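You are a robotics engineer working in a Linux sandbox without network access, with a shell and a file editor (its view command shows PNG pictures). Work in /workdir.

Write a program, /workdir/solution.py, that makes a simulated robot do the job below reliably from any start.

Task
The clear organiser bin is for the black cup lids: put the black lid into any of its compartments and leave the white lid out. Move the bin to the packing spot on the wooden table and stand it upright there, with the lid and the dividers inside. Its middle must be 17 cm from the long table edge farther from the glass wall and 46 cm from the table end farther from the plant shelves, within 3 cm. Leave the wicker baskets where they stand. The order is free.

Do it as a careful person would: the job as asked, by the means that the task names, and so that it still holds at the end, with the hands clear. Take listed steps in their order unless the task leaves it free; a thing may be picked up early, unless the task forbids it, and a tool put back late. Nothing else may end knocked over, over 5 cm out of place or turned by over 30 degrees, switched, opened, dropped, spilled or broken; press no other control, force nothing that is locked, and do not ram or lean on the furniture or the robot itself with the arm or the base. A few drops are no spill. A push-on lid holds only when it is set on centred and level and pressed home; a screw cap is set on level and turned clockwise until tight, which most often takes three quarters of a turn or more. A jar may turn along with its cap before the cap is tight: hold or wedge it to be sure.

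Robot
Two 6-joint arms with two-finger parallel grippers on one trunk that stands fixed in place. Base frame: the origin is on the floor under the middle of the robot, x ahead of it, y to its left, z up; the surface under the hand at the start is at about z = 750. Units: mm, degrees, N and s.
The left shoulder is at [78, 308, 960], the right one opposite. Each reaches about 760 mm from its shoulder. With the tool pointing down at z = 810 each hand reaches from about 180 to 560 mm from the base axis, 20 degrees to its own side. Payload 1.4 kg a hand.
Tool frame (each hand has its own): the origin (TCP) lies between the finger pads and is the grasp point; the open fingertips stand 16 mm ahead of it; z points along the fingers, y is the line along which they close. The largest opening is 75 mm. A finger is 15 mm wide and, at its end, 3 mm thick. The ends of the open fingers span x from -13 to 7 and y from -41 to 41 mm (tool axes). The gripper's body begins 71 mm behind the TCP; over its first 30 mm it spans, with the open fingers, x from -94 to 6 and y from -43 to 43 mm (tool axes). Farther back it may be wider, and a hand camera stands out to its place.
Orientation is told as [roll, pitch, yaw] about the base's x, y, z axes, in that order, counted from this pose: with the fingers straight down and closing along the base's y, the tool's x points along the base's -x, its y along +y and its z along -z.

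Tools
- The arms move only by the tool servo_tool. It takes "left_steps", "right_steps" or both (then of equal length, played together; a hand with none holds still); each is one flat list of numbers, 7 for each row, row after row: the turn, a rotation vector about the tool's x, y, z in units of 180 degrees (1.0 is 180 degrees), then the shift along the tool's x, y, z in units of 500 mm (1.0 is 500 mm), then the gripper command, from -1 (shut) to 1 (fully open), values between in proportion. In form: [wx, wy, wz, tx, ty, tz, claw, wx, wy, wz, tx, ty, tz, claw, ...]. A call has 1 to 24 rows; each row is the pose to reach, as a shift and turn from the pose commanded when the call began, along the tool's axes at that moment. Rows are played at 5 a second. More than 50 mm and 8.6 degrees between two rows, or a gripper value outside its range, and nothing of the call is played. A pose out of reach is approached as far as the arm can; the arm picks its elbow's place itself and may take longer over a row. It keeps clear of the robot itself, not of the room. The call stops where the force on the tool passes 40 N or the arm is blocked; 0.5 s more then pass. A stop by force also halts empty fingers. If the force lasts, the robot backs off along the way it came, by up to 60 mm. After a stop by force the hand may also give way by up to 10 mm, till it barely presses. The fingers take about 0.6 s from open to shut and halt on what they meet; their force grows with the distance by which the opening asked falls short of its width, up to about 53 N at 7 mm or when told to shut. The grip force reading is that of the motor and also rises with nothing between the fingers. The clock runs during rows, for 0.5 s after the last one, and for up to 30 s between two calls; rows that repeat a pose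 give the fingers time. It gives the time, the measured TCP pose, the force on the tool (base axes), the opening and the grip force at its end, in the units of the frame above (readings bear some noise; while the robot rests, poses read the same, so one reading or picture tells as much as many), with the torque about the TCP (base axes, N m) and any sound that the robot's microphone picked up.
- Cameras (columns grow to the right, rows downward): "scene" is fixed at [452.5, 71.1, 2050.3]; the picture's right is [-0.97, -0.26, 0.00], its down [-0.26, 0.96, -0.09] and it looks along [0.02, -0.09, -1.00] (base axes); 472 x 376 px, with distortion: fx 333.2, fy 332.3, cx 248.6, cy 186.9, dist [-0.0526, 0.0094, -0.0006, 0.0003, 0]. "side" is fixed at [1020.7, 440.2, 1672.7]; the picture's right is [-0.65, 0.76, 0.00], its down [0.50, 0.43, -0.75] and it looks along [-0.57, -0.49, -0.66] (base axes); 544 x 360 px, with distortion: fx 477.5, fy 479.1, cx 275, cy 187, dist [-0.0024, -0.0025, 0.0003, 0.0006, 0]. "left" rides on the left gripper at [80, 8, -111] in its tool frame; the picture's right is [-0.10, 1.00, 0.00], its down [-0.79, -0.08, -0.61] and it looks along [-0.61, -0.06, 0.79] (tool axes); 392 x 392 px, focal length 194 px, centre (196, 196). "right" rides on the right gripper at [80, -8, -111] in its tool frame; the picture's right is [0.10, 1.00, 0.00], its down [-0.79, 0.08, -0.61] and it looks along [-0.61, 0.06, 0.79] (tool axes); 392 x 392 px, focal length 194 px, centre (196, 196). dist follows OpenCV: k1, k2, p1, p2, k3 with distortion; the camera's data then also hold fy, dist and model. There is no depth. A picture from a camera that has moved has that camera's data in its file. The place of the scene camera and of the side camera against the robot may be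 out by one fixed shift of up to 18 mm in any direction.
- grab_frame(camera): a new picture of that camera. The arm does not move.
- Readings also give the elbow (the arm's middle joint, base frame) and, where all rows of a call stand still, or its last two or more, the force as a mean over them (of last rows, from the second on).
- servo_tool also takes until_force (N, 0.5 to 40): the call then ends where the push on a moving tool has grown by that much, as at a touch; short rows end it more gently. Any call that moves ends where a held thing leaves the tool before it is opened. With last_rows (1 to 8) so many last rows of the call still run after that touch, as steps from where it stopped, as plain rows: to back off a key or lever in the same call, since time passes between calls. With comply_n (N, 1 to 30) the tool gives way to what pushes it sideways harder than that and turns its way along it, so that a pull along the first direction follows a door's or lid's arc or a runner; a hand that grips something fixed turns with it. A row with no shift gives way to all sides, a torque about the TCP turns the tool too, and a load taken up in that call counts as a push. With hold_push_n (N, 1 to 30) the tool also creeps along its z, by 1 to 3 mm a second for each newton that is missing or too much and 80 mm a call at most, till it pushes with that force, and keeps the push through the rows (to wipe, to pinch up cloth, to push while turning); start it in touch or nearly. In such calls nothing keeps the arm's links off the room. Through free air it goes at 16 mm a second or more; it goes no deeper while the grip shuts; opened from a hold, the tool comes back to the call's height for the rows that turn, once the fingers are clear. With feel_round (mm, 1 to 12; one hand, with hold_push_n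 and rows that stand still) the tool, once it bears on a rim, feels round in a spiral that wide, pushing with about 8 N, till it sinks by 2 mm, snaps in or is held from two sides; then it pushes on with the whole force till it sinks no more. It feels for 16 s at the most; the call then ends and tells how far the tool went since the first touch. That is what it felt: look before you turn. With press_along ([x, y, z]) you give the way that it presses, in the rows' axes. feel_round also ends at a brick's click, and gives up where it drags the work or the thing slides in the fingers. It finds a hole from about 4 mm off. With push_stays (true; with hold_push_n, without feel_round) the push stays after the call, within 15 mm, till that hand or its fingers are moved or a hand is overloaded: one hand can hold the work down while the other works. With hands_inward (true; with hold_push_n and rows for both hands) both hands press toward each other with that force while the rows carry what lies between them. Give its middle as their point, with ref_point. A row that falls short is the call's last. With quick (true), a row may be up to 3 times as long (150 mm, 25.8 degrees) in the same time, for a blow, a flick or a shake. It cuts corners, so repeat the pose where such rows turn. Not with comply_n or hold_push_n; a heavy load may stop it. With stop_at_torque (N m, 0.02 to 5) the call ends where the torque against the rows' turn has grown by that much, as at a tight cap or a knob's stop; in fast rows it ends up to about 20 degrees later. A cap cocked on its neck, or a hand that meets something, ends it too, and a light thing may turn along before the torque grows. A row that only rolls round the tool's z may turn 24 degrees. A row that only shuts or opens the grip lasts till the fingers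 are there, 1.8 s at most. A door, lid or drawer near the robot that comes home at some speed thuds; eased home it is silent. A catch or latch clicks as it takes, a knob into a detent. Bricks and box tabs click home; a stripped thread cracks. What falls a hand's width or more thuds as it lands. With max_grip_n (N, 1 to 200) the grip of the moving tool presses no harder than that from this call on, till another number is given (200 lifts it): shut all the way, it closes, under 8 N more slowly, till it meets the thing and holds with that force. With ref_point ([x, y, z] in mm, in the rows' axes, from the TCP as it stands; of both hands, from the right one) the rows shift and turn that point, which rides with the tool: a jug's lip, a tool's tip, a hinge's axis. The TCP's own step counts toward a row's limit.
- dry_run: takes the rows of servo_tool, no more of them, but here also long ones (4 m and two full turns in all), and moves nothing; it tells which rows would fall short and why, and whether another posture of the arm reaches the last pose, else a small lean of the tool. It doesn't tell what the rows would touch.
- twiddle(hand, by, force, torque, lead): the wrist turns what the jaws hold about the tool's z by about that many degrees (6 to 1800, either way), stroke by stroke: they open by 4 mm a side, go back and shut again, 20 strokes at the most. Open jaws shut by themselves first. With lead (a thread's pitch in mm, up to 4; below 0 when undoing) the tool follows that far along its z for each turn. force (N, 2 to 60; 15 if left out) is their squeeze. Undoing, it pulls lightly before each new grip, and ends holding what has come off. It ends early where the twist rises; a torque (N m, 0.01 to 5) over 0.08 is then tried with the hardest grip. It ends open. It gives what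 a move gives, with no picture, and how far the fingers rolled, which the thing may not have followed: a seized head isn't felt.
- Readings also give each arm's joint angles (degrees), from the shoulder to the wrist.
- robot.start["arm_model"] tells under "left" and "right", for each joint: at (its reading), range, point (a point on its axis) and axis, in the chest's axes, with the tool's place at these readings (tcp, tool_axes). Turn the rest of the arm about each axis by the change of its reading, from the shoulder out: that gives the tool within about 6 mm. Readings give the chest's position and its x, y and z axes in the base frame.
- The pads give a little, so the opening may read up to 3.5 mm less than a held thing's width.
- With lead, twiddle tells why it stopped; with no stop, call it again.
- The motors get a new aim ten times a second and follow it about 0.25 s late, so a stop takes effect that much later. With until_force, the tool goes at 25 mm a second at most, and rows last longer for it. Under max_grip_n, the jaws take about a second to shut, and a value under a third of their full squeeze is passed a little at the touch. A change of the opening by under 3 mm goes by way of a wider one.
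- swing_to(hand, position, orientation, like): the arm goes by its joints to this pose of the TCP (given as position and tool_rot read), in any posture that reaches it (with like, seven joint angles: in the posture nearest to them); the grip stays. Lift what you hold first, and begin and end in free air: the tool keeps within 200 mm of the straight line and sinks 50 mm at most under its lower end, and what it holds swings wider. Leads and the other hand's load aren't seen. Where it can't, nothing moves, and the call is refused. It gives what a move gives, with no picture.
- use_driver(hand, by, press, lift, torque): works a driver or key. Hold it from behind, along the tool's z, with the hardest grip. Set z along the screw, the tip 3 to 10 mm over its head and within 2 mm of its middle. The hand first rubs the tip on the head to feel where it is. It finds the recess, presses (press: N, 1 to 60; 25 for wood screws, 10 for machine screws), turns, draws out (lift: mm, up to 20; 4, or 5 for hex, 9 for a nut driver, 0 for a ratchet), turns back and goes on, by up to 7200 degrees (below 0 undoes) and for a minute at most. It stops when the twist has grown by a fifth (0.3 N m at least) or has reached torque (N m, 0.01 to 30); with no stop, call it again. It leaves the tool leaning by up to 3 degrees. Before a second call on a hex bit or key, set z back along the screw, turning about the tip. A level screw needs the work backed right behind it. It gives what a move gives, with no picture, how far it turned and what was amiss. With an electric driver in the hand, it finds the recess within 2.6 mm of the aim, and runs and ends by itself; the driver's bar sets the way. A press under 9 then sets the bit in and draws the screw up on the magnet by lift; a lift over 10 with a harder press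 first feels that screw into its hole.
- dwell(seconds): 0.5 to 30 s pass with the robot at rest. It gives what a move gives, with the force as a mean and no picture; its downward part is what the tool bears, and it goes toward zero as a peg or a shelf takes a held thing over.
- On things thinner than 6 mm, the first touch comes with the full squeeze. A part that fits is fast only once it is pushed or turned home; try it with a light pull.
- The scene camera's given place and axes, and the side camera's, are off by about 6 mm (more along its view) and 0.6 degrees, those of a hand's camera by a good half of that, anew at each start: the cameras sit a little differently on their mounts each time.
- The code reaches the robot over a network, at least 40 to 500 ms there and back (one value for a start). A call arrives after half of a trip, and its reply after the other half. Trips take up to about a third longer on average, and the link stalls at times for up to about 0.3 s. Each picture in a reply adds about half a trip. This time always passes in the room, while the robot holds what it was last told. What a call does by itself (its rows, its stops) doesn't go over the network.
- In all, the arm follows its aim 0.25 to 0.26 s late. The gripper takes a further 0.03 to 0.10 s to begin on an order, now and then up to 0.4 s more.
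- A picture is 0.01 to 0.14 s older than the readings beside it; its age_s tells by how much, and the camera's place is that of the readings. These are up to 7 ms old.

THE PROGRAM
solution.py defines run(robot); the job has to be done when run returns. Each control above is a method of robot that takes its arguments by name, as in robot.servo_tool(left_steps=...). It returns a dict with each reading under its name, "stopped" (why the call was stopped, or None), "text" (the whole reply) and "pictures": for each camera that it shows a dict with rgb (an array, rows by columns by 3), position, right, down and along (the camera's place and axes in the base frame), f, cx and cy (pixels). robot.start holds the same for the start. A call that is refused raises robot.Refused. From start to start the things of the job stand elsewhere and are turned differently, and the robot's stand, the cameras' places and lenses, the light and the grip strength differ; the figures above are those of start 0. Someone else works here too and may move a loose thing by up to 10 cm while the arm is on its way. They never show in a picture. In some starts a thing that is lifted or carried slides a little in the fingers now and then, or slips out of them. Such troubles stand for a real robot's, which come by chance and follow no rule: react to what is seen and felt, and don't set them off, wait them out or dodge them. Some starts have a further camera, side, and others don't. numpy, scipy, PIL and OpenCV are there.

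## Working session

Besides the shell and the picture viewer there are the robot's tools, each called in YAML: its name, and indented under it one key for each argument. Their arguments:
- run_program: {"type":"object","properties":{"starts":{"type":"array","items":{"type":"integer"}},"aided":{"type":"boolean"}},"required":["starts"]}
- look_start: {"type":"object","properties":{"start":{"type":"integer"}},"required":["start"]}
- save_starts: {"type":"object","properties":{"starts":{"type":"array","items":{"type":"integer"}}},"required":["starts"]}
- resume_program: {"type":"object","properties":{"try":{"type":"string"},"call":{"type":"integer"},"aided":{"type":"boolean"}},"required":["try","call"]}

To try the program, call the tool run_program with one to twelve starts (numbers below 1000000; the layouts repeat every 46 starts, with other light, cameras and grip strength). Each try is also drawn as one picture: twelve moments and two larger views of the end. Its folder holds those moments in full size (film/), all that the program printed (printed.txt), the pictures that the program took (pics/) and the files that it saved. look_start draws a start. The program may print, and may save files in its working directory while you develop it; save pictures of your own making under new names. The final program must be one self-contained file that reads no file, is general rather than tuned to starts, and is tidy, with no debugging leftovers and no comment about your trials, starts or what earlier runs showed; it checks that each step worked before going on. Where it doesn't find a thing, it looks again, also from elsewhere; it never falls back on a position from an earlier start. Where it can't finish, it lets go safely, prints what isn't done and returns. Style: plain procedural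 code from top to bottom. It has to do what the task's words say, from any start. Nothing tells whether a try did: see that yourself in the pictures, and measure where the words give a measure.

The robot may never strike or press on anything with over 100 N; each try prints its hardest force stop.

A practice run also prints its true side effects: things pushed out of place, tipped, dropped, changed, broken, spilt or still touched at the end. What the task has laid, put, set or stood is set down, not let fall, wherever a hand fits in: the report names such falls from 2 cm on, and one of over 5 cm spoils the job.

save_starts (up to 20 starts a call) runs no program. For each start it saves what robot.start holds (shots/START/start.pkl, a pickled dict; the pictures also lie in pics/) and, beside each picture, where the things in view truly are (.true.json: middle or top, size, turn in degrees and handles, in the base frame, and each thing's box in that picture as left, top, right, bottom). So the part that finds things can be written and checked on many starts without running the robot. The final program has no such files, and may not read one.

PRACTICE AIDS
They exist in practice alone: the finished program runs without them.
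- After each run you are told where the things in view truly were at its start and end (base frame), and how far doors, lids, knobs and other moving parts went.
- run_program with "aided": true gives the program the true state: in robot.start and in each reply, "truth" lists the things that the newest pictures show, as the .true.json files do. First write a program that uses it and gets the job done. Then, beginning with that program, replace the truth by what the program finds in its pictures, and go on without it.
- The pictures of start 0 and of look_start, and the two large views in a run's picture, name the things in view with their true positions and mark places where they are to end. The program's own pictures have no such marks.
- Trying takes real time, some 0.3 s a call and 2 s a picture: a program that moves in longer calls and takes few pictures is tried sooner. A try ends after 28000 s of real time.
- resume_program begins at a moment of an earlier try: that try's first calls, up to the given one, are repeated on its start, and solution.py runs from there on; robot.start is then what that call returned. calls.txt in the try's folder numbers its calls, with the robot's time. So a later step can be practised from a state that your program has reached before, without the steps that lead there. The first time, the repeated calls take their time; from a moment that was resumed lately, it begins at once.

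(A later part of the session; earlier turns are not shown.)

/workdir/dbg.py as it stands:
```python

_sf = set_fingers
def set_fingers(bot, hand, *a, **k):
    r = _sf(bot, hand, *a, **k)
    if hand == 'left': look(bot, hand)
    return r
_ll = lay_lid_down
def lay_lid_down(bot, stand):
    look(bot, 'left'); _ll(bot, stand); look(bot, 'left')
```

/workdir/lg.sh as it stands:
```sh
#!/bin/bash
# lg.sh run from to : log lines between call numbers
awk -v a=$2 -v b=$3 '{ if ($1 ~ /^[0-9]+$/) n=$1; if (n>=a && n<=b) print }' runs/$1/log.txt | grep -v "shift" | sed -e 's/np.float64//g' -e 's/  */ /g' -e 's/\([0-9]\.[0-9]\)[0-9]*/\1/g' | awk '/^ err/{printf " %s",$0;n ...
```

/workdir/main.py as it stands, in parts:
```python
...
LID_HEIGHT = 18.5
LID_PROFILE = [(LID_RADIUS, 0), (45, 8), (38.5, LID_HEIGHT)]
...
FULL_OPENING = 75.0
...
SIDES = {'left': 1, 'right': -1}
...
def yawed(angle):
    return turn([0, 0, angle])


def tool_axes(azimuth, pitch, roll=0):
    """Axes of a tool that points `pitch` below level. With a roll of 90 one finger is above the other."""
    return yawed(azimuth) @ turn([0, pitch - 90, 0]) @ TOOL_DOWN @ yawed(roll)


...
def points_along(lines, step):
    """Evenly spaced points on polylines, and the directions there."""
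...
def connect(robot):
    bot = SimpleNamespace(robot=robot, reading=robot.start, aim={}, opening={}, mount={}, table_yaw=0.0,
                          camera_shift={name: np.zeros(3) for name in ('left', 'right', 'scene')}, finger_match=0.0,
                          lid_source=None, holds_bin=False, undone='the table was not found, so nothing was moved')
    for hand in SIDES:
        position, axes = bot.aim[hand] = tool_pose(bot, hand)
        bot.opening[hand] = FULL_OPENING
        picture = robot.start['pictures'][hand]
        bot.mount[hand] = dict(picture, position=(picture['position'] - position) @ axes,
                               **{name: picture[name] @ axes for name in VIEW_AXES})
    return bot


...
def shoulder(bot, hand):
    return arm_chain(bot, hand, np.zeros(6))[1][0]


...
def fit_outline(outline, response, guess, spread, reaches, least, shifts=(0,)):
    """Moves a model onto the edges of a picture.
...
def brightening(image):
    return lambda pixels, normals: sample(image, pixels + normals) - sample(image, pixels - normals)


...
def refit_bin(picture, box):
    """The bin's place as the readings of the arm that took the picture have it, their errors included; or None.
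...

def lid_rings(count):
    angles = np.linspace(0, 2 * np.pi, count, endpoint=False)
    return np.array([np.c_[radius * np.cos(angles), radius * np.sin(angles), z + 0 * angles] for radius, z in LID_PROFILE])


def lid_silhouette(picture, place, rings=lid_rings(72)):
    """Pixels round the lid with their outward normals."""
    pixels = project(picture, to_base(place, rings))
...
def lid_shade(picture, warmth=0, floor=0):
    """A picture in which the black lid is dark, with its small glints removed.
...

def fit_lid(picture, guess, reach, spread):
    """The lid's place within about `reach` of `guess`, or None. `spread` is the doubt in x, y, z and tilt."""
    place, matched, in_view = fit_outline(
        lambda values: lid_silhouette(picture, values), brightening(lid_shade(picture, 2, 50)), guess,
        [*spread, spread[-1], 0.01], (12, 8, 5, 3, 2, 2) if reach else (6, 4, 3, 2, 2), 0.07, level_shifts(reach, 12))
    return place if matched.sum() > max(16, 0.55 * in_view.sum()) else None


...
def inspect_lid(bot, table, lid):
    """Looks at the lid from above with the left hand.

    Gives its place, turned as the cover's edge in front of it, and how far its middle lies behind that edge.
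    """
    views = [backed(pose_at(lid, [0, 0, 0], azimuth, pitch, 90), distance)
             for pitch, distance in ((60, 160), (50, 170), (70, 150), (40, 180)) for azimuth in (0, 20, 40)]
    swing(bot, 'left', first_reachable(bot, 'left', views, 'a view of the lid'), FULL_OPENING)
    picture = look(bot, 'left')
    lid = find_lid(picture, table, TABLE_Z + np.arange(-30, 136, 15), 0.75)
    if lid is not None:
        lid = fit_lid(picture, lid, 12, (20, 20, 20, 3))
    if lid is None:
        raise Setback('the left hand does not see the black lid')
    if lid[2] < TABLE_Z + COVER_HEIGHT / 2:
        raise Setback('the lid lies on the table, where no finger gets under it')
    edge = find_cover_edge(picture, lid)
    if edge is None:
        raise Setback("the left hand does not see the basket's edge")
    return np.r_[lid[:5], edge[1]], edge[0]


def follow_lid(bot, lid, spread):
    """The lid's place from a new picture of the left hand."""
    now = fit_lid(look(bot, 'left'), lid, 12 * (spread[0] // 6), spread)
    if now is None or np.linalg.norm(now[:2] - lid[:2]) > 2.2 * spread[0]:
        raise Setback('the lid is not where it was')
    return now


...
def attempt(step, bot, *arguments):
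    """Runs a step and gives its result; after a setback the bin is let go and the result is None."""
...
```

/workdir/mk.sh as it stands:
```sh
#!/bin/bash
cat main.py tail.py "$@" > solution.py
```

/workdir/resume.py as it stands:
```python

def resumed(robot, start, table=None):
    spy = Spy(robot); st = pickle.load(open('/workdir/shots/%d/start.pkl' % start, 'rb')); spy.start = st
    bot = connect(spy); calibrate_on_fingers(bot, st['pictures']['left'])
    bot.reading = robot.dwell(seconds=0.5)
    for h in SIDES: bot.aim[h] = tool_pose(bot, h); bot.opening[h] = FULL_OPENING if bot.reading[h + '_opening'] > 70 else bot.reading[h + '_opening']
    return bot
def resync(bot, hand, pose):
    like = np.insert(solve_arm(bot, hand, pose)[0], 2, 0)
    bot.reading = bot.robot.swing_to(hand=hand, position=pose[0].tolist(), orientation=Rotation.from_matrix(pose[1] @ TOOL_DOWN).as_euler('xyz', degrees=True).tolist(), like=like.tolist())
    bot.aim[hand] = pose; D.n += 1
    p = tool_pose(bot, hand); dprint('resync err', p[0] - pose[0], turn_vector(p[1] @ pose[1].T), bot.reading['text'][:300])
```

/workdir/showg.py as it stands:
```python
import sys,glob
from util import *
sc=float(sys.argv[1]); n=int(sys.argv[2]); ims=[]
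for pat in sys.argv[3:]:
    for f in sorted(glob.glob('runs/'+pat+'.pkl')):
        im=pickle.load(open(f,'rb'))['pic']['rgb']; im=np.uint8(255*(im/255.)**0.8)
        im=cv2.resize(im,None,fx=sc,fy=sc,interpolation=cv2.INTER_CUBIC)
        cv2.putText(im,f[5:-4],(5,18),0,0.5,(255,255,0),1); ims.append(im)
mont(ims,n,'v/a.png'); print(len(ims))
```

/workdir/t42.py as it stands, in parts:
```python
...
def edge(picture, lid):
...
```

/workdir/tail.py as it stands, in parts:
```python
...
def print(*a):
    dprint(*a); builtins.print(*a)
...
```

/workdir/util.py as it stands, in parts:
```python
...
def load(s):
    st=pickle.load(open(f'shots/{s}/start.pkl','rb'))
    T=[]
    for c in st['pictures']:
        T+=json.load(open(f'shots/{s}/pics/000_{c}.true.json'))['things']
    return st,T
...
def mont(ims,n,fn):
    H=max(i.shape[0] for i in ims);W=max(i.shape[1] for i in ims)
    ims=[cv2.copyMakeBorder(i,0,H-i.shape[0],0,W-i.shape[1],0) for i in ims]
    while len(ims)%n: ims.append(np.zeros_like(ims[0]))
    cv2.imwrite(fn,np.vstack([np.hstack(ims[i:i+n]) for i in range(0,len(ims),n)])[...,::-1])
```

```bash
cd /workdir && cp main.py main_v6.py && python - <<'E'
s = open('main.py').read()
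def rep(a, b):
    global s
    assert s.count(a) == 1, (s.count(a), a)
    s = s.replace(a, b)
rep('''def lid_rings(count):
    angles = np.linspace(0, 2 * np.pi, count, endpoint=False)
    return np.array([np.c_[radius * np.cos(angles), radius * np.sin(angles), z + 0 * angles] for radius, z in LID_PROFILE])


def lid_silhouette(picture, place, rings=lid_rings(72)):
''', '''def lid_rings(upside_down):
    angles = np.linspace(0, 2 * np.pi, 72, endpoint=False)
    profile = [(radius, LID_HEIGHT - z if upside_down else z) for radius, z in LID_PROFILE]
    return np.array([np.c_[radius * np.cos(angles), radius * np.sin(angles), z + 0 * angles] for radius, z in profile])


def lid_silhouette(picture, place, rings):
''')
rep('''def fit_lid(picture, guess, reach, spread):
    """The lid's place within about `reach` of `guess`, or None. `spread` is the doubt in x, y, z and tilt."""
    place, matched, in_view = fit_outline(
        lambda values: lid_silhouette(picture, values), brightening(lid_shade(picture, 2, 50)), guess,
''', '''def fit_lid(picture, guess, reach, spread, upside_down):
    """The lid's place within about `reach` of `guess`, or None. `spread` is the doubt in x, y, z and tilt."""
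    rings = lid_rings(upside_down)
    place, matched, in_view = fit_outline(
        lambda values: lid_silhouette(picture, values, rings), brightening(lid_shade(picture, 2, 50)), guess,
''')
rep('''    Gives its place, turned as the cover's edge in front of it, and how far its middle lies behind that edge.
''', '''    Gives its place, turned as the cover's edge in front of it, and how far its middle lies behind that edge.
    A lid that has slipped from the fingers may lie upside down; taken as upright, it seems to hover over the cover.
''')
rep('''        lid = fit_lid(picture, lid, 12, (20, 20, 20, 3))
    if lid is None:
''', '''        lid = fit_lid(picture, lid, 12, (20, 20, 20, 3), False)
    bot.upside_down = lid is not None and bot.lid_source is not None and lid[2] > bot.lid_source[2] + 7
    if bot.upside_down:
        lid = fit_lid(picture, lid - [0, 0, 12, 0, 0, 0], 12, (20, 20, 20, 3), True)
    if lid is None:
''')
rep("12 * (spread[0] // 6), spread)", "12 * (spread[0] // 6), spread, bot.upside_down)")
rep('''lid_source=None, holds_bin=False, undone='the table was not found, so nothing was moved')''',
    '''lid_source=None, upside_down=False, holds_bin=False,
                          undone='the table was not found, so nothing was moved')''')
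open('main.py', 'w').write(s)
E
cat > x8.py <<'E'

def run(robot):
    bot = resumed(robot, 48); bot.opening['left'] = FULL_OPENING
    bot.table_yaw = 0.0
    bot.lid_source = np.array([569.1, 207.6, 866.1, -0.9, -0.8, 1.9])
    table = np.array(TABLE)
    for h in SIDES:
        azimuth = bot.table_yaw + 75 * SIDES[h]
        resync(bot, h, (np.r_[shoulder(bot, h)[:2], 1020] + yawed(azimuth) @ [300, 0, 0], tool_axes(azimuth, 75)))
    for count in range(4):
        attempt(next_step, bot, table, 12)
        if bot.undone is None: print('Done'); return
E
grep survey runs/036_start48/log.txt; ls runs | grep 036; ls shots | tr '\n' ' '
```

```text
    13 survey [ 224.2 -662.7  750.     0.     0.    -0.1]
036_start48
036_start55
036_start59
036_start82
0 1 10 100 101 102 103 104 105 106 107 108 109 11 110 111 112 113 114 12 121 124 13 139 14 144 147 15 16 167 17 170 18 185 19 190 2 20 21 22 23 24 25 26 27 28 29 3 30 31 32 33 34 35 36 37 39 4 46 5 50 52 54 56 58 6 60 61 66 67 68 69 7 70 71 72 73 74 75 76 77 78 79 8 80 81 82 83 85 9 92 94 95 96 97 98 99 
```

save_starts:
  starts: [48]

```text
shots/48: start.pkl, pics/000_scene.true.json, pics/000_right.true.json, pics/000_left.true.json, pics/000_side.true.json
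```

```bash
cd /workdir && echo "TABLE = [224.2, -662.7, 750, 0, 0, -0.1]" >> x8.py && ./mk.sh dbg.py resume.py x8.py && python -c "import ast;ast.parse(open('solution.py').read())" && sed -n 82,87p runs/036_start48/calls.txt
```

```text
82 149.4 s servo_tool
83 155.5 s servo_tool
84 156.6 s servo_tool
85 157.6 s swing_to
86 157.8 s grab_frame
87 161.2 s dry_run
```

resume_program:
  try: "036_start48"
  call: 85
  aided: true

```text
start 48: the program ran to its end; ended at 279 s after 70 calls; force stops 0; side effects: black lid was dropped, not set down; cup lid was let fall 6 cm into its place; picture: runs/038_start48/film.png
truly, at the start (base frame, mm): cup lid middle [570.0, 220.0, 863.0], turned -90.0 degrees; clear organiser bin middle [620.0, -140.0, 838.0], turned -90.0 degrees; cup lid middle [469.0, 470.0, 759.0], turned -90.0 degrees; large basket lid middle [650.0, 300.0, 849.0], turned -90.0 degrees; short divider middle [618.0, -200.0, 818.0], turned 0.0 degrees; large lidded basket middle [650.0, 300.0, 797.0], turned -90.0 degrees; long divider middle [615.0, -140.0, 818.0], turned -90.0 degrees; short divider middle [618.0, -80.0, 818.0], turned 0.0 degrees
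truly, at the end (base frame, mm): cup lid middle [343.0, -77.0, 763.0], turned -88.0 degrees; clear organiser bin middle [396.0, -199.0, 838.0], turned -90.0 degrees; wooden table top [670.0, 50.0, 750.0], turned -90.0 degrees; cup lid middle [469.0, 470.0, 759.0], turned -90.0 degrees
Setback: the bin is not where it was
Done
```

```bash
cd /workdir && ./lg.sh 038_start48 0 200; python showg.py 1.0 5 '038_start48/g*left'
```

```text
 TRUE black [578.0, 221.0, 863.0] yaw -56.0 tilt 180 [853.0, 872.0]
 TRUE clear organiser bin [396.0, -199.0, 838.0] yaw -90.0 tilt 0 [750.0, 926.0]
 1 swing_to left [ 0.1 0.9 -1.8]
resync err [ 0.1 0.9 -1.8] [-0.4 0.3 -0.2] time: 157.6
left_position: [137.7, 590.6, 1018.2]
left_tool_rot: [0.2, -14.5, 74.7]
left_wrist_force: [1.2, 3.4, 1.8]
left_wrist_torque: [0.0, 0.0, -0.0]
left_opening: 74.8
left_grasp_force: 0.1
left_joint angles: [-74.9, 3.0, 0.0, 92.0, 70.4, 90.2, -0.2]
left_elbow: [67.5, 334.2, 1221.9]
right_po
 3 swing_to right [-1.1 1.8 0.4]
resync err [-1.1 1.8 0.4] [0. 0.2 0.1] time: 158.5
left_position: [137.7, 590.5, 1018.3]
left_tool_rot: [0.2, -14.5, 74.7]
left_wrist_force: [0.7, 1.9, 1.1]
left_wrist_torque: [0.0, 0.0, 0.0]
left_opening: 74.8
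left_grasp_force: 0.2
left_joint angles: [-74.9, 3.0, 0.0, 92.1, 70.4, 90.2, -0.2]
left_elbow: [68.6, 330.0, 1224.8]
right_posi
 5 fit_bin [ 395.5 -203.9 754. -0.1 0. -0.1]
 5 find_lid [581.7 220.7 853. 0. 0. -0.1]
 7 168s swing left 24 p [497.7, 221.1, 990.9] F [-0.8, 1.0, 0.0] open 74.8 0.0 q [ 19 15 91 45 99 -73]   err [-4. 0.3 -0.7] [-0.3 0.7 0.3]
 TRUE large basket lid [650.0, 300.0, 849.0] yaw -90.0 tilt 0 [845.0, 853.0]
 TRUE large lidded basket [650.0, 300.0, 797.0] yaw -90.0 tilt 0 [750.0, 845.0]
 8 find_lid [581.7 216.7 885. 0. 0. -0.1]
 8 fit_lid [587. 214.8 880.2 2.2 2.5 -0.1]
 8 fit_lid [586.9 214.9 869.8 0.6 -0. -0.1]
 8 find_cover_edge ((37.0), (1.9))
 10 173s swing left 5 p [607.2, 216.3, 939.9] F [5.3, -2.1, 2.0] open 0.3 31.6 q [ 16 37 74 35 101 -75]   err [-1. -0.6 2.9] [-0.2 -0.3 -0. ]
 11 fit_lid [582.8 216.4 862.3 -0.4 -2.1 1.9]
 12 176s move left 6 p [627.3, 221.0, 902.7] F [-9.0, 2.6, -1.2] open 0.3 31.9 q [ 15 42 76 26 100 -76]   err [-1.2 0.7 0.6] [ 0.1 -0.1 -0.1]
 13 fit_lid [579.6 216.8 860.6 -0.4 -2.5 1.9]
 14 179s move left 3 p [626.5, 220.9, 886.3] F [4.8, -2.3, 1.1] open 0.3 32.2 q [ 15 42 79 22 100 -76]   err [0.7 0.3 1.5] [ 0.1 -0.2 0.1]
 TRUE black [575.0, 220.0, 863.0] yaw -55.0 tilt 180 [853.0, 872.0]
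 15 fit_lid [575.6 214.4 860.9 -0.2 -2.8 1.9]
 16 182s move left 6 p [603.6, 217.3, 882.2] F [6.6, -1.6, -0.7] open 0.3 31.6 q [ 16 38 88 18 101 -76]   err [ 1.9 -0.1 -2.1] [ 0. -0.1 -0.2]
 TRUE black [549.0, 216.0, 863.0] yaw -49.0 tilt 180 [853.0, 872.0]
 TRUE large basket lid [647.0, 300.0, 849.0] yaw -91.0 tilt 0 [845.0, 853.0]
 17 fit_lid [548.6 207.3 860.7 0.1 -3.1 1.9]
 18 183s move left 3 p [592.6, 211.0, 882.3] F [7.3, -1.8, 0.2] open 0.3 31.9 q [ 18 36 90 17 102 -74]   err [ 1. 0.3 -2.9] [-0.1 0.1 0.1]
 19 185s move left 5 p [585.4, 210.8, 924.5] F [0.7, 0.3, -2.3] open 0.3 32.0 q [ 18 32 87 25 102 -74]   err [-0.8 0.3 -5.4] [ 0. 0.7 -0. ]
 21 187s swing left 5 p [463.9, 203.7, 993.3] F [-0.8, 0.1, 0.1] open 75.1 0.1 q [ 24 8 101 40 104 -68]   err [ 2.5 -0.6 -1.5] [-0.1 -0. -0.1]
 TRUE black [538.0, 213.0, 863.0] yaw -50.0 tilt 180 [853.0, 872.0]
 22 find_lid [541.7 204.7 885. 0. 0. -0.1]
 22 fit_lid [547. 203.5 879.4 1.3 2.5 -0.1]
 22 fit_lid [546.1 203.7 869.8 -0.1 0.3 -0.1]
 22 find_cover_edge ((4.0), (-0.0))
 23 choose_grip namespace(azimuth=0, pitch=20, inset=(21.0))
 24 191s swing left 8 p [479.3, 202.3, 961.3] F [5.5, -2.7, -1.6] open 75.1 0.1 q [ 28 6 141 -33 116 -79]   err [ 1.3 -0.6 -3.6] [-0.2 0.7 0.1]
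 25 fit_lid [545. 201.1 870.8 -0.6 -0. -0.1]
 26 194s move left 3 p [476.3, 200.5, 911.2] F [0.7, 1.3, 3.6] open 75.1 0.1 q [ 29 17 146 -50 116 -79]   err [-0.4 -0.1 0.6] [-0.1 0. -0. ]
 27 fit_lid [533. 205.8 872.5 -1.3 -2.7 -0.1]
 28 196s move left 4 p [494.4, 206.2, 902.5] F [-2.9, 1.4, 2.6] open 75.1 0.0 q [ 26 23 144 -58 115 -80]   err [0.2 0.7 1.3] [0.1 0. 0.3]
 29 fit_lid [533.3 207.9 872.1 -1.4 -3.2 -0.1]
 30 198s move left 4 p [508.5, 207.9, 898.1] F [-3.5, -0.6, 1.2] open 75.1 0.1 q [ 25 26 141 -59 113 -81]   err [-0.1 0.3 1. ] [-0.1 -0.1 0. ]
 31 201s pinch_lid left 10 p [507.7, 208.6, 904.9] F [-2.6, 1.1, 0.0] open 28.0 0.0 q [ 25 24 141 -56 114 -81] 
 32 203s set_fingers left 4 p [507.9, 207.7, 905.0] F [0.4, -0.2, 0.2] open 17.2 26.0 q [ 25 24 141 -56 113 -81] 
 TRUE black [552.0, 211.0, 876.0] yaw -52.0 tilt 161 [845.0, 907.0]
 35 207s deepen_grip left 10 p [546.8, 209.0, 938.8] F [-5.5, 1.6, -1.0] open 17.1 27.4 q [ 18 25 92 31 98 -74] 
 36 208s set_fingers left 4 p [546.3, 209.5, 938.9] F [-6.0, 1.5, -1.7] open 24.1 0.1 q [ 18 25 91 32 98 -74] 
 TRUE black [566.0, 214.0, 890.0] yaw -67.0 tilt 119 [828.0, 952.0]
 38 210s move left 3 p [551.8, 208.3, 928.9] F [-3.4, 1.2, -0.6] open 24.1 0.1 q [ 18 27 91 31 98 -74]   err [-1.3 -0. 0.1] [-0. 0. 0.]
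 39 212s set_fingers left 4 p [553.7, 207.9, 930.8] F [-4.8, 0.5, 0.2] open 16.5 27.0 q [ 18 27 90 30 98 -74] 
 TRUE black [571.0, 214.0, 894.0] yaw -67.0 tilt 122 [833.0, 955.0]
 41 215s deepen_grip left 10 p [521.2, 207.0, 904.6] F [0.7, 0.3, 2.7] open 16.4 25.9 q [ 24 26 138 -56 112 -81] 
 42 217s move left 4 p [520.3, 208.0, 931.7] F [0.4, -0.6, -0.1] open 16.4 26.5 q [ 24 20 137 -48 112 -81]   err [-0.9 1. -2.9] [ 0.3 0.4 -0. ]
 44 219s move left 4 p [519.5, 208.9, 1016.7] F [0.5, 0.8, -3.1] open 15.9 25.8 q [ 24 5 130 -26 112 -81]   err [-0.8 0.9 -3.3] [ 0.2 0.4 -0. ]
 45 choose_compartment (128, -20)
 46 222s swing left 10 p [312.2, -66.2, 1010.7] F [-0.3, 6.2, -3.3] open 15.4 26.6 q [ 73 14 102 25 130 -52]   err [-1.2 1.1 -0.3] [ 0. 0.1 -0.2]
 TRUE black [352.0, -61.0, 985.0] yaw -72.0 tilt 151 [945.0, 1024.0]
 47 fit_bin None
Setback: the bin is not where it was
 48 232s swing left 11 p [563.1, 205.0, 1029.0] F [-1.8, -1.2, 0.4] open 13.3 27.5 q [ 21 15 99 15 107 -77]   err [-3.4 1.1 3.5] [ 0.2 -0.1 0.3]
 TRUE black [599.0, 210.0, 1007.0] yaw -52.0 tilt 159 [975.0, 1038.0]
 49 fit_bin [ 395.2 -203.8 754.5 -0.1 0.1 -0.1]
 50 choose_compartment (128, -20)
 51 240s swing left 11 p [328.6, -77.1, 1024.7] F [1.3, -4.3, 2.7] open 13.3 27.8 q [ 71 16 96 27 128 -54]   err [ 1.5 -4.8 0.2] [-0.3 0.3 -0.3]
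 TRUE black [370.0, -74.0, 1002.0] yaw -72.0 tilt 158 [971.0, 1033.0]
 52 fit_bin [ 392. -230.4 781.2 -4.8 -0.7 0.7]
 53 choose_compartment (128, -20)
 54 247s move left 3 p [318.9, -82.1, 990.5] F [0.9, -0.1, 1.7] open 13.3 27.5 q [ 72 16 104 15 129 -51]   err [-0.3 -0.1 1.9] [-0.3 0.2 -0.3]
 TRUE black [363.0, -78.0, 971.0] yaw -71.0 tilt 163 [943.0, 998.0]
 55 fit_bin [ 388.2 -228.8 782. -5.1 -0.4 0.7]
 56 255s move left 5 p [321.7, -91.8, 916.0] F [-0.7, -2.1, 5.5] open 13.3 27.5 q [ 73 26 113 -6 132 -50]   err [ 4.4 -3.9 21.5] [-2.8 -2.8 1.5]
 TRUE black [368.0, -86.0, 899.0] yaw -69.0 tilt 167 [876.0, 922.0]
 58 257s move left 3 p [339.3, -103.8, 913.9] F [-3.4, 5.2, 8.2] open 13.3 27.3 q [ 71 28 107 -2 129 -49]   err [ 13.1 -10.6 44.4] [-6.4 -6.6 3. ]
 59 259s move left 5 p [344.4, -110.9, 908.9] F [-3.6, 3.6, 13.1] open 13.3 27.3 q [ 71 30 107 -7 130 -49]   err [ 18. -15.9 59.4] [-8.8 -7.8 3.8]
 60 261s set_fingers left 4 p [340.3, -107.2, 887.8] F [-1.4, -1.4, 6.9] open 30.6 4.9 q [ 71 32 107 -6 129 -49] 
 TRUE black [384.0, -98.0, 886.0] yaw -70.0 tilt 143 [841.0, 930.0]
 62 265s lay_lid_down left 14 p [292.4, -80.2, 843.9] F [1.0, -2.8, -2.9] open 29.6 0.1 q [ 70 32 102 21 112 -42] 
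 63 266s move left 5 p [281.2, -77.3, 861.3] F [3.1, -7.1, -2.0] open 29.6 0.0 q [ 71 29 103 24 112 -41]   err [-0. 0.5 -3.1] [0.1 0.3 0.1]
 64 268s move left 4 p [272.7, -73.5, 924.0] F [1.0, 2.7, -3.7] open 29.6 0.0 q [ 72 23 97 37 112 -41]   err [-1.4 0.7 -3. ] [ 0.7 0.2 -0.2]
 TRUE black [343.0, -77.0, 763.0] yaw -88.0 tilt 180 [754.0, 773.0]
 67 270s move left 3 p [273.4, -72.3, 996.9] F [-0.3, 1.6, -2.4] open 29.6 0.1 q [ 72 21 82 54 112 -41]   err [ 0.7 1.2 -3.1] [ 0.5 0.2 -0. ]
 68 276s swing left 24 p [216.3, 572.8, 1015.0] F [2.4, 2.4, 0.7] open 69.6 0.1 q [-58 5 91 68 93 -5] 
 69 278s swing left 3 p [137.1, 591.5, 1018.8] F [1.0, 5.4, 3.8] open 74.3 0.1 q [-75 3 92 70 90 0]   err [-0.5 1.8 -1.2] [ 0. 0.5 -0.5]
 70 swing_to left [-1. 1.3 -1.4]
 71 fit_bin [ 395.2 -203.9 754.2 -0.1 0. -0.3]
 71 find_lid [341.2 -78.9 750. 0. 0. -0.1]
Done

18
```

View /workdir/v/a.png

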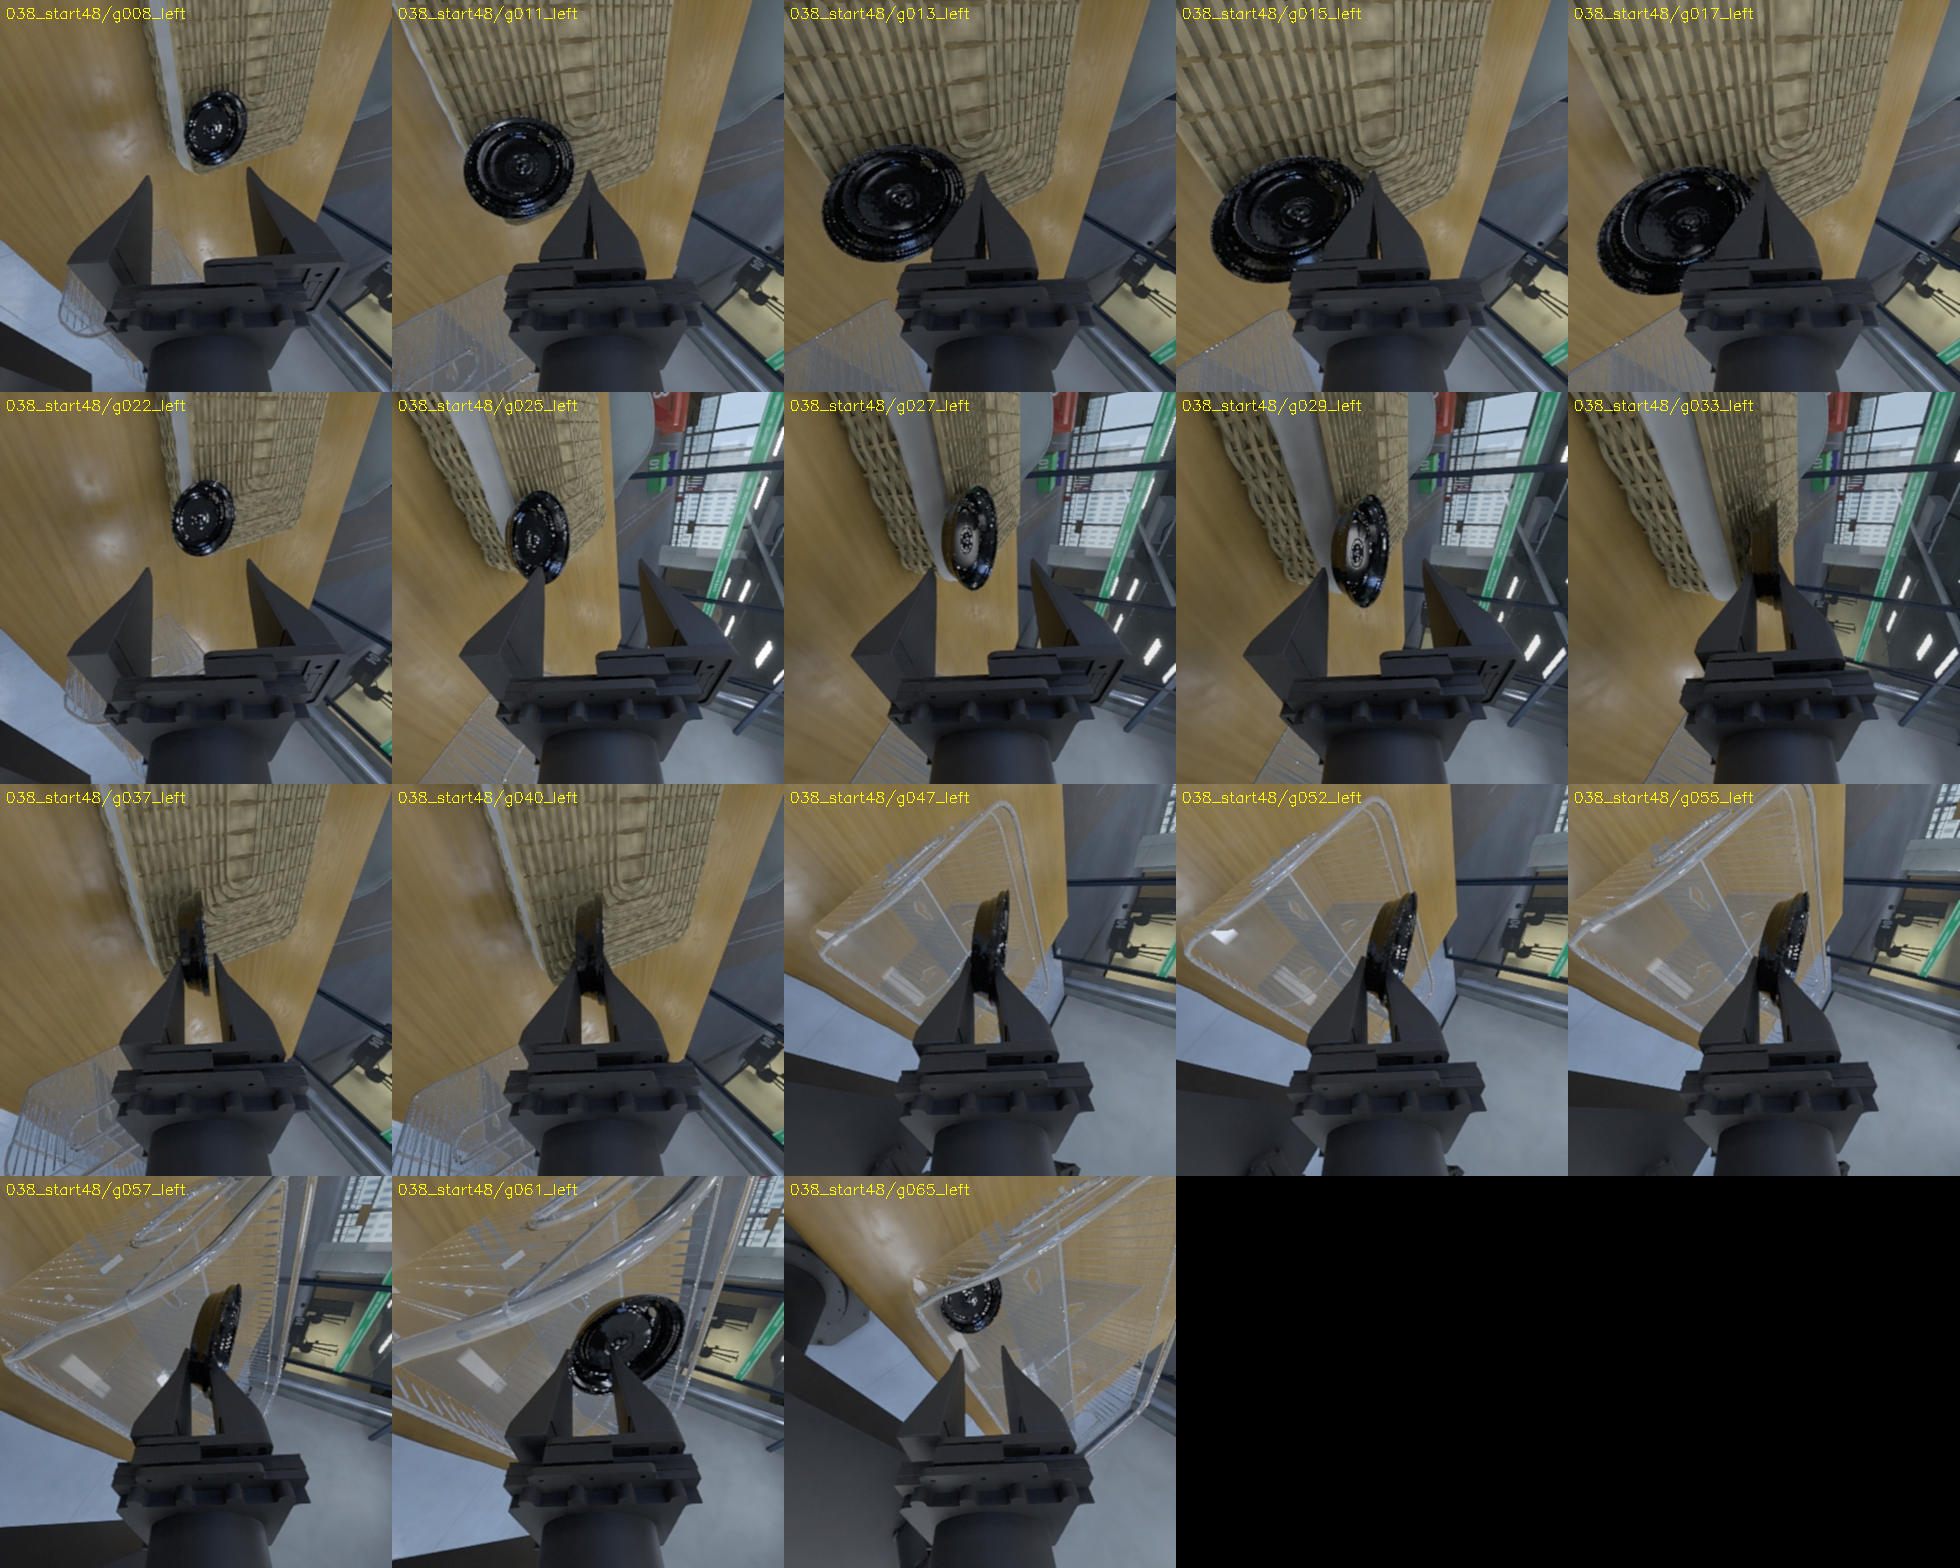

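```bash
cd /workdir && for r in runs/031_* runs/032_* runs/036_*; do echo -n "$r: "; grep -B7 -m1 "lay_lid_down left" $r/log.txt | grep "err" | sed -e 's/ *err *//' -e 's/\] \[.*/]/' | tr '\n' ' '; echo; done; cat > t82.py <<'E'
import pickle, numpy as np, main as M, cv2, sys
from util import mont
np.set_printoptions(linewidth=200, suppress=True, precision=1)
ims=[]
orig=M.fit_outline
last={}
def spy(*a):
    r=orig(*a); last['r']=r; last['o']=a[0]; return r
M.fit_outline=spy
for f,box in [('runs/038_start48/g047_left.pkl',[395.5,-203.9,754,0,0,-0.1]),('runs/038_start48/g052_left.pkl',[395.2,-203.8,754.5,0,0,-0.1])]:
    d=pickle.load(open(f,'rb')); p=d['pic']
    print(M.refit_bin(p,np.array(box)))
    v,m,iv=last['r']; print(v,m.sum(),iv.sum())
    lines = M.BIN_EDGES + [M.BIN_LEDGE]
    pts, dirs = M.points_along(lines + [np.array(line) * [1, -1, 1] for line in lines], 10)
    L=np.abs(dirs[:,1])>0.7; print(m[L].sum(),iv[L].sum(),m[~L].sum(),iv[~L].sum())
    im=cv2.resize(p['rgb'],None,fx=2.4,fy=2.4,interpolation=cv2.INTER_CUBIC)
    for q,a,b in zip(last['o'](v)[0],m,iv):
        if b: cv2.circle(im,tuple(np.int32(q*2.4+0.7)),2,(0,255,0) if a else (255,0,0),-1)
    ims.append(im)
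mont(ims,2,'v/a.png')
E
python t82.py
```

```text
runs/031_start1: [ 0.   0.1 -0.6] [-1.2  0.3 -0.7] 
runs/031_start10: [-0.6  0.2  1.1] [-0.9 -0.5  2.2] 
runs/031_start14: [ 0.8 -0.7  1.6] [-1.1 -1.   1.7] 
runs/031_start15: [-0.2  1.2  2.1] [-0.9 -0.1  1.5] 
runs/031_start29: [-0.2  0.5  1.2] [ 0.   1.  -0.1] 
runs/031_start32: [-0.1  2.5 -2.1] [ 0.4 -0.1  0.6] 
runs/031_start5: [1.1 0.3 2.5] [0.1 0.  2. ] 
runs/031_start6: [-0.1  0.1  0.9] [-1.1  0.1  1.3] 
runs/032_start48: [-0.6 -0.1  0.7] [-0.6  0.2  1. ] [ 2.  -1.9  9.6] 
runs/032_start49: [-0.3  0.3  1.6] [0.3 0.5 2.7] [-0.8 -0.8  2.6] 
runs/032_start51: [-2.1 -0.4  0. ] [-0.7  0.8  1.2] [ 0.4 -1.   1.9] 
runs/032_start53: [-0.7 -0.1  1.8] [-2.2  1.2  1.8] [-0.9  0.2  1.4] 
runs/032_start55: [0.8 1.4 0.2] [ 0.1  1.2 -0.7] [-0.8  0.7 -0.9] 
runs/032_start57: [-0.  -1.1  1.6] [-0.3  0.3  2.8] [-0.7  0.6  2.6] 
runs/032_start59: [-2.2 -0.2  1.2] [-1.8  0.6  1. ] [ 1.7 -2.2  3.4] 
runs/032_start62: [-0.8  0.   1.2] [ 0.1 -0.2  2.2] [-0.3 -1.2  1.2] 
runs/032_start63: [-0.6 -1.1  0.7] [-0.3 -0.3  1.2] [-0.9 -1.1  1.3] 
runs/032_start64: [-1.   0.2  2.3] [ 0.4 -0.2  2.5] [-1.  -1.4  1.9] 
runs/032_start65: [-0.3 -0.7  2.4] [0.1 0.3 1.7] [ 0.3 -2.5  3.1] 
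runs/036_start48: 
runs/036_start55: [ 0.6 -0.4  1. ] [0.7 0.6 0.4] [-0.3  0.   0.5] 
runs/036_start59: [ 1.9 -5.2  6.9] [ 1.6 -2.9  3.2] [ 2.5 -6.5  5.4] 
runs/036_start82: [0.6 0.6 0.7] [ 0.8 -1.4  1.1] [-0.4 -0.5  0.5] 
None
[ 390.8 -230.3  781.7   -4.8   -0.5    0.8] 118 181
86 106 32 75
[ 392.  -230.3  781.2   -4.8   -0.7    0.7]
[ 392.  -230.3  781.2   -4.8   -0.7    0.7] 137 189
88 111 49 78
```

View /workdir/v/a.png

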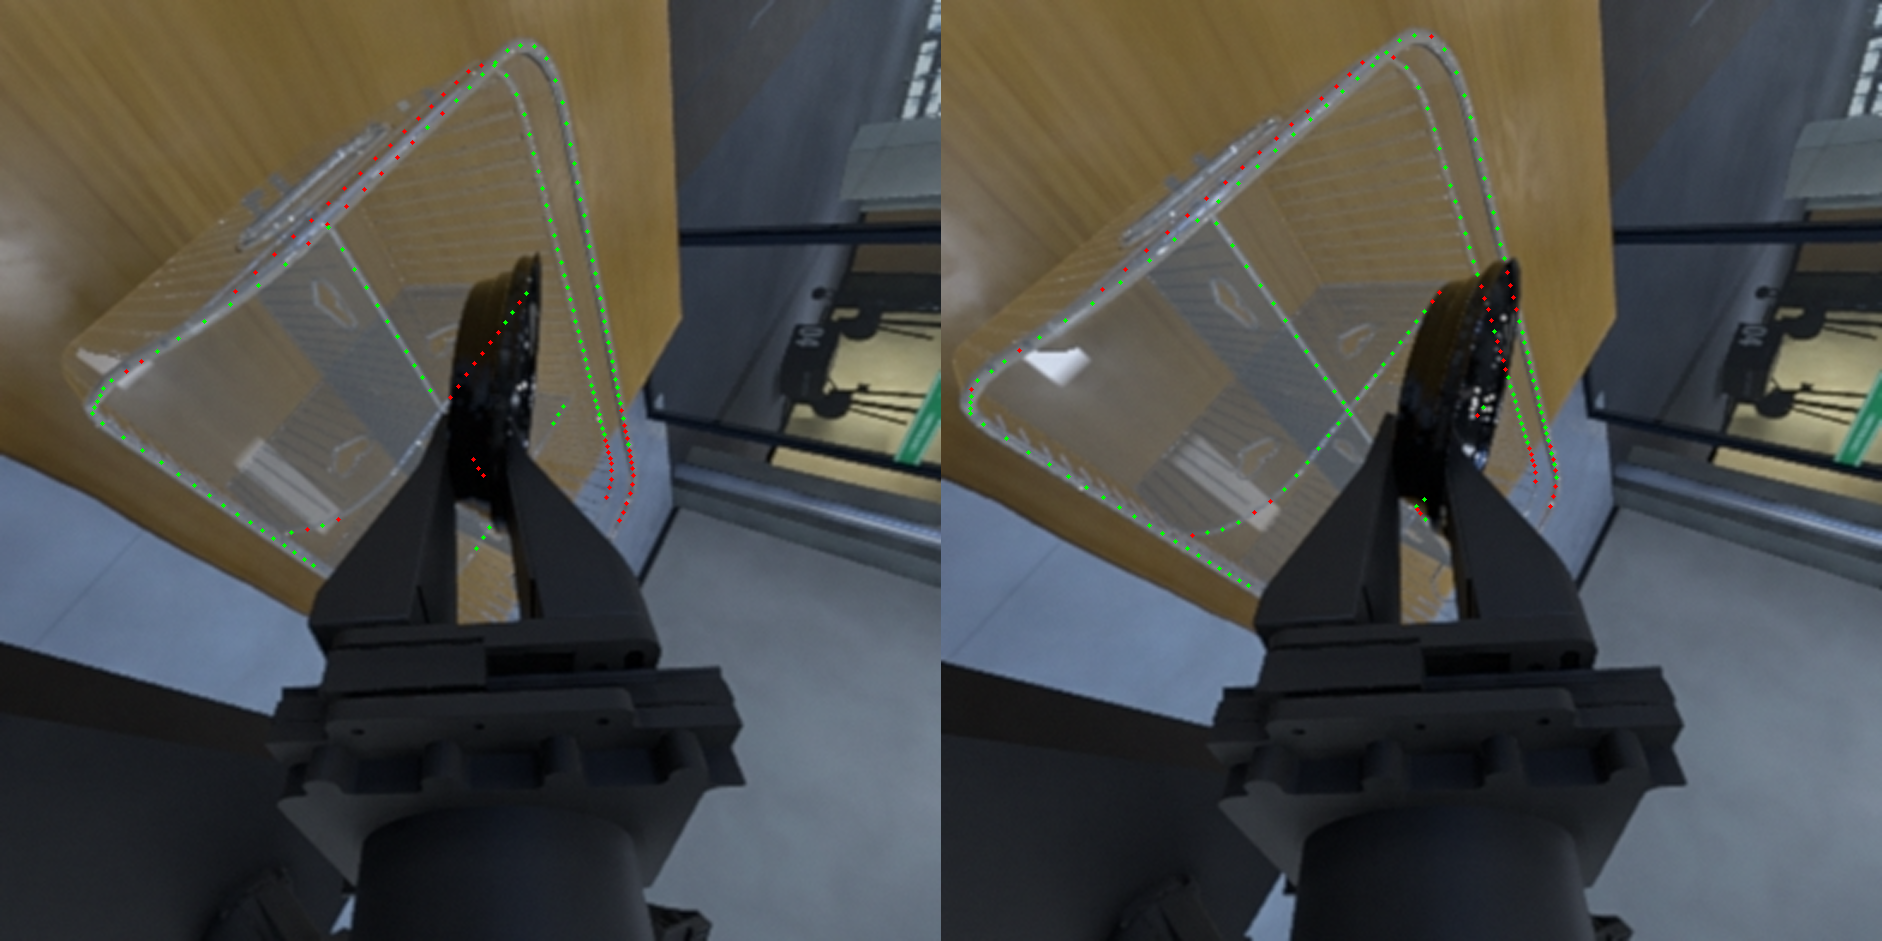

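```bash
cd /workdir && cat sets.py; cat t74.py; python - <<'E'
import pickle
c=pickle.load(open('bin_cases.pkl','rb')); print(len(c), type(c[0]), [type(x) for x in c[0]])
E
```

```text
import glob,pickle,re,os,numpy as np
def vec(s):
    s=s.strip()
    if s.startswith('None'): return None
    return np.array([float(x) for x in s.strip('[]').split()])
def items(name, runs='0*'):
    out=[]
    for d in sorted(glob.glob('runs/'+runs)):
        if not os.path.exists(d+'/log.txt'): continue
        seen={}
        for l in open(d+'/log.txt'):
            m=re.match(r'\s+(\d+) '+name+r' (None|\[[^\]]*\])',l)
            if m: seen[int(m.group(1))]=vec(m.group(2))
        for n,v in seen.items():
            for cam in ('left','right','scene'):
                f='%s/g%03d_%s.pkl'%(d,n,cam)
                if os.path.exists(f): out.append((f,cam,v))
    return out
def true_bin(g):
    t=g['truth'].get('clear organiser bin')
    return None if t is None else np.r_[t['centre'][:2],750,0,0,t['yaw']+90]
def true_lid(g):
    t=g['truth'].get('black')
    return None if t is None else np.r_[t['centre'][:2],t['centre'][2]-10,0,0,0]
import sys,time,itertools
from util import *
import main as M
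from multiprocessing import Pool
np.set_printoptions(linewidth=200,suppress=True,precision=1)
cases=[c for c in pickle.load(open('bin_best.pkl','rb')) if c['k']==0]+[dict(c,best=c['old']) for c in pickle.load(open('bin_cases.pkl','rb')) if c['cam']=='right' and c['k']==0 and c['old'] is not None and c['f'][5:8]>'030']
fo=M.fit_outline
def allfits(pic,guess,shifts):
    out=[]
    def spy(o,r,g,sp,re,le,sh):
        for s in shifts: out.append(fo(o,r,g,sp,re,le,[s]))
        return out[0]
    M.fit_outline=spy; M.fit_bin(pic,guess,(16,4)); return out
G=list(itertools.product((-6,-3,0,3,6),(-3,0,3),(-20,0,20),(-20,0,20)))
def job(c):
    pic=pickle.load(open(c['f'],'rb'))['pic']; g=c['scene']; arm=g[:3]-pic['position']
    sh=[np.r_[M.turn([rx,ry,0])@arm-arm+[dx,dy,0],rx,ry,0] for rx,ry,dx,dy in G]
    fits=allfits(pic,g,sh)
    best=max(fits,key=lambda f:f[1].sum()); near=lambda f:np.abs(f[0]-best[0])[:3].max()<7
    second=max([f for f in fits if not near(f)],key=lambda f:f[1].sum())
    hit=np.array([near(f) and f[1].sum()>second[1].sum() for f in fits])
    return dict(c,best=best[0],hit=hit,txt=f"{c['f'][5:-4]} {best[0]-g} n {best[1].sum()}/{best[2].sum()} hits {hit.sum()} 2nd {second[1].sum()} {(second[0]-best[0])[:3]} old {(c['best']-best[0])[:3]}")
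if __name__=='__main__':
    cv2.setNumThreads(1)
    with Pool(2) as p: res=p.map(job,cases)
    for r in res: print(r['txt'])
    pickle.dump(res,open('bin_best2.pkl','wb'))
201 <class 'dict'> [<class 'str'>, <class 'str'>, <class 'str'>, <class 'str'>, <class 'str'>]
```

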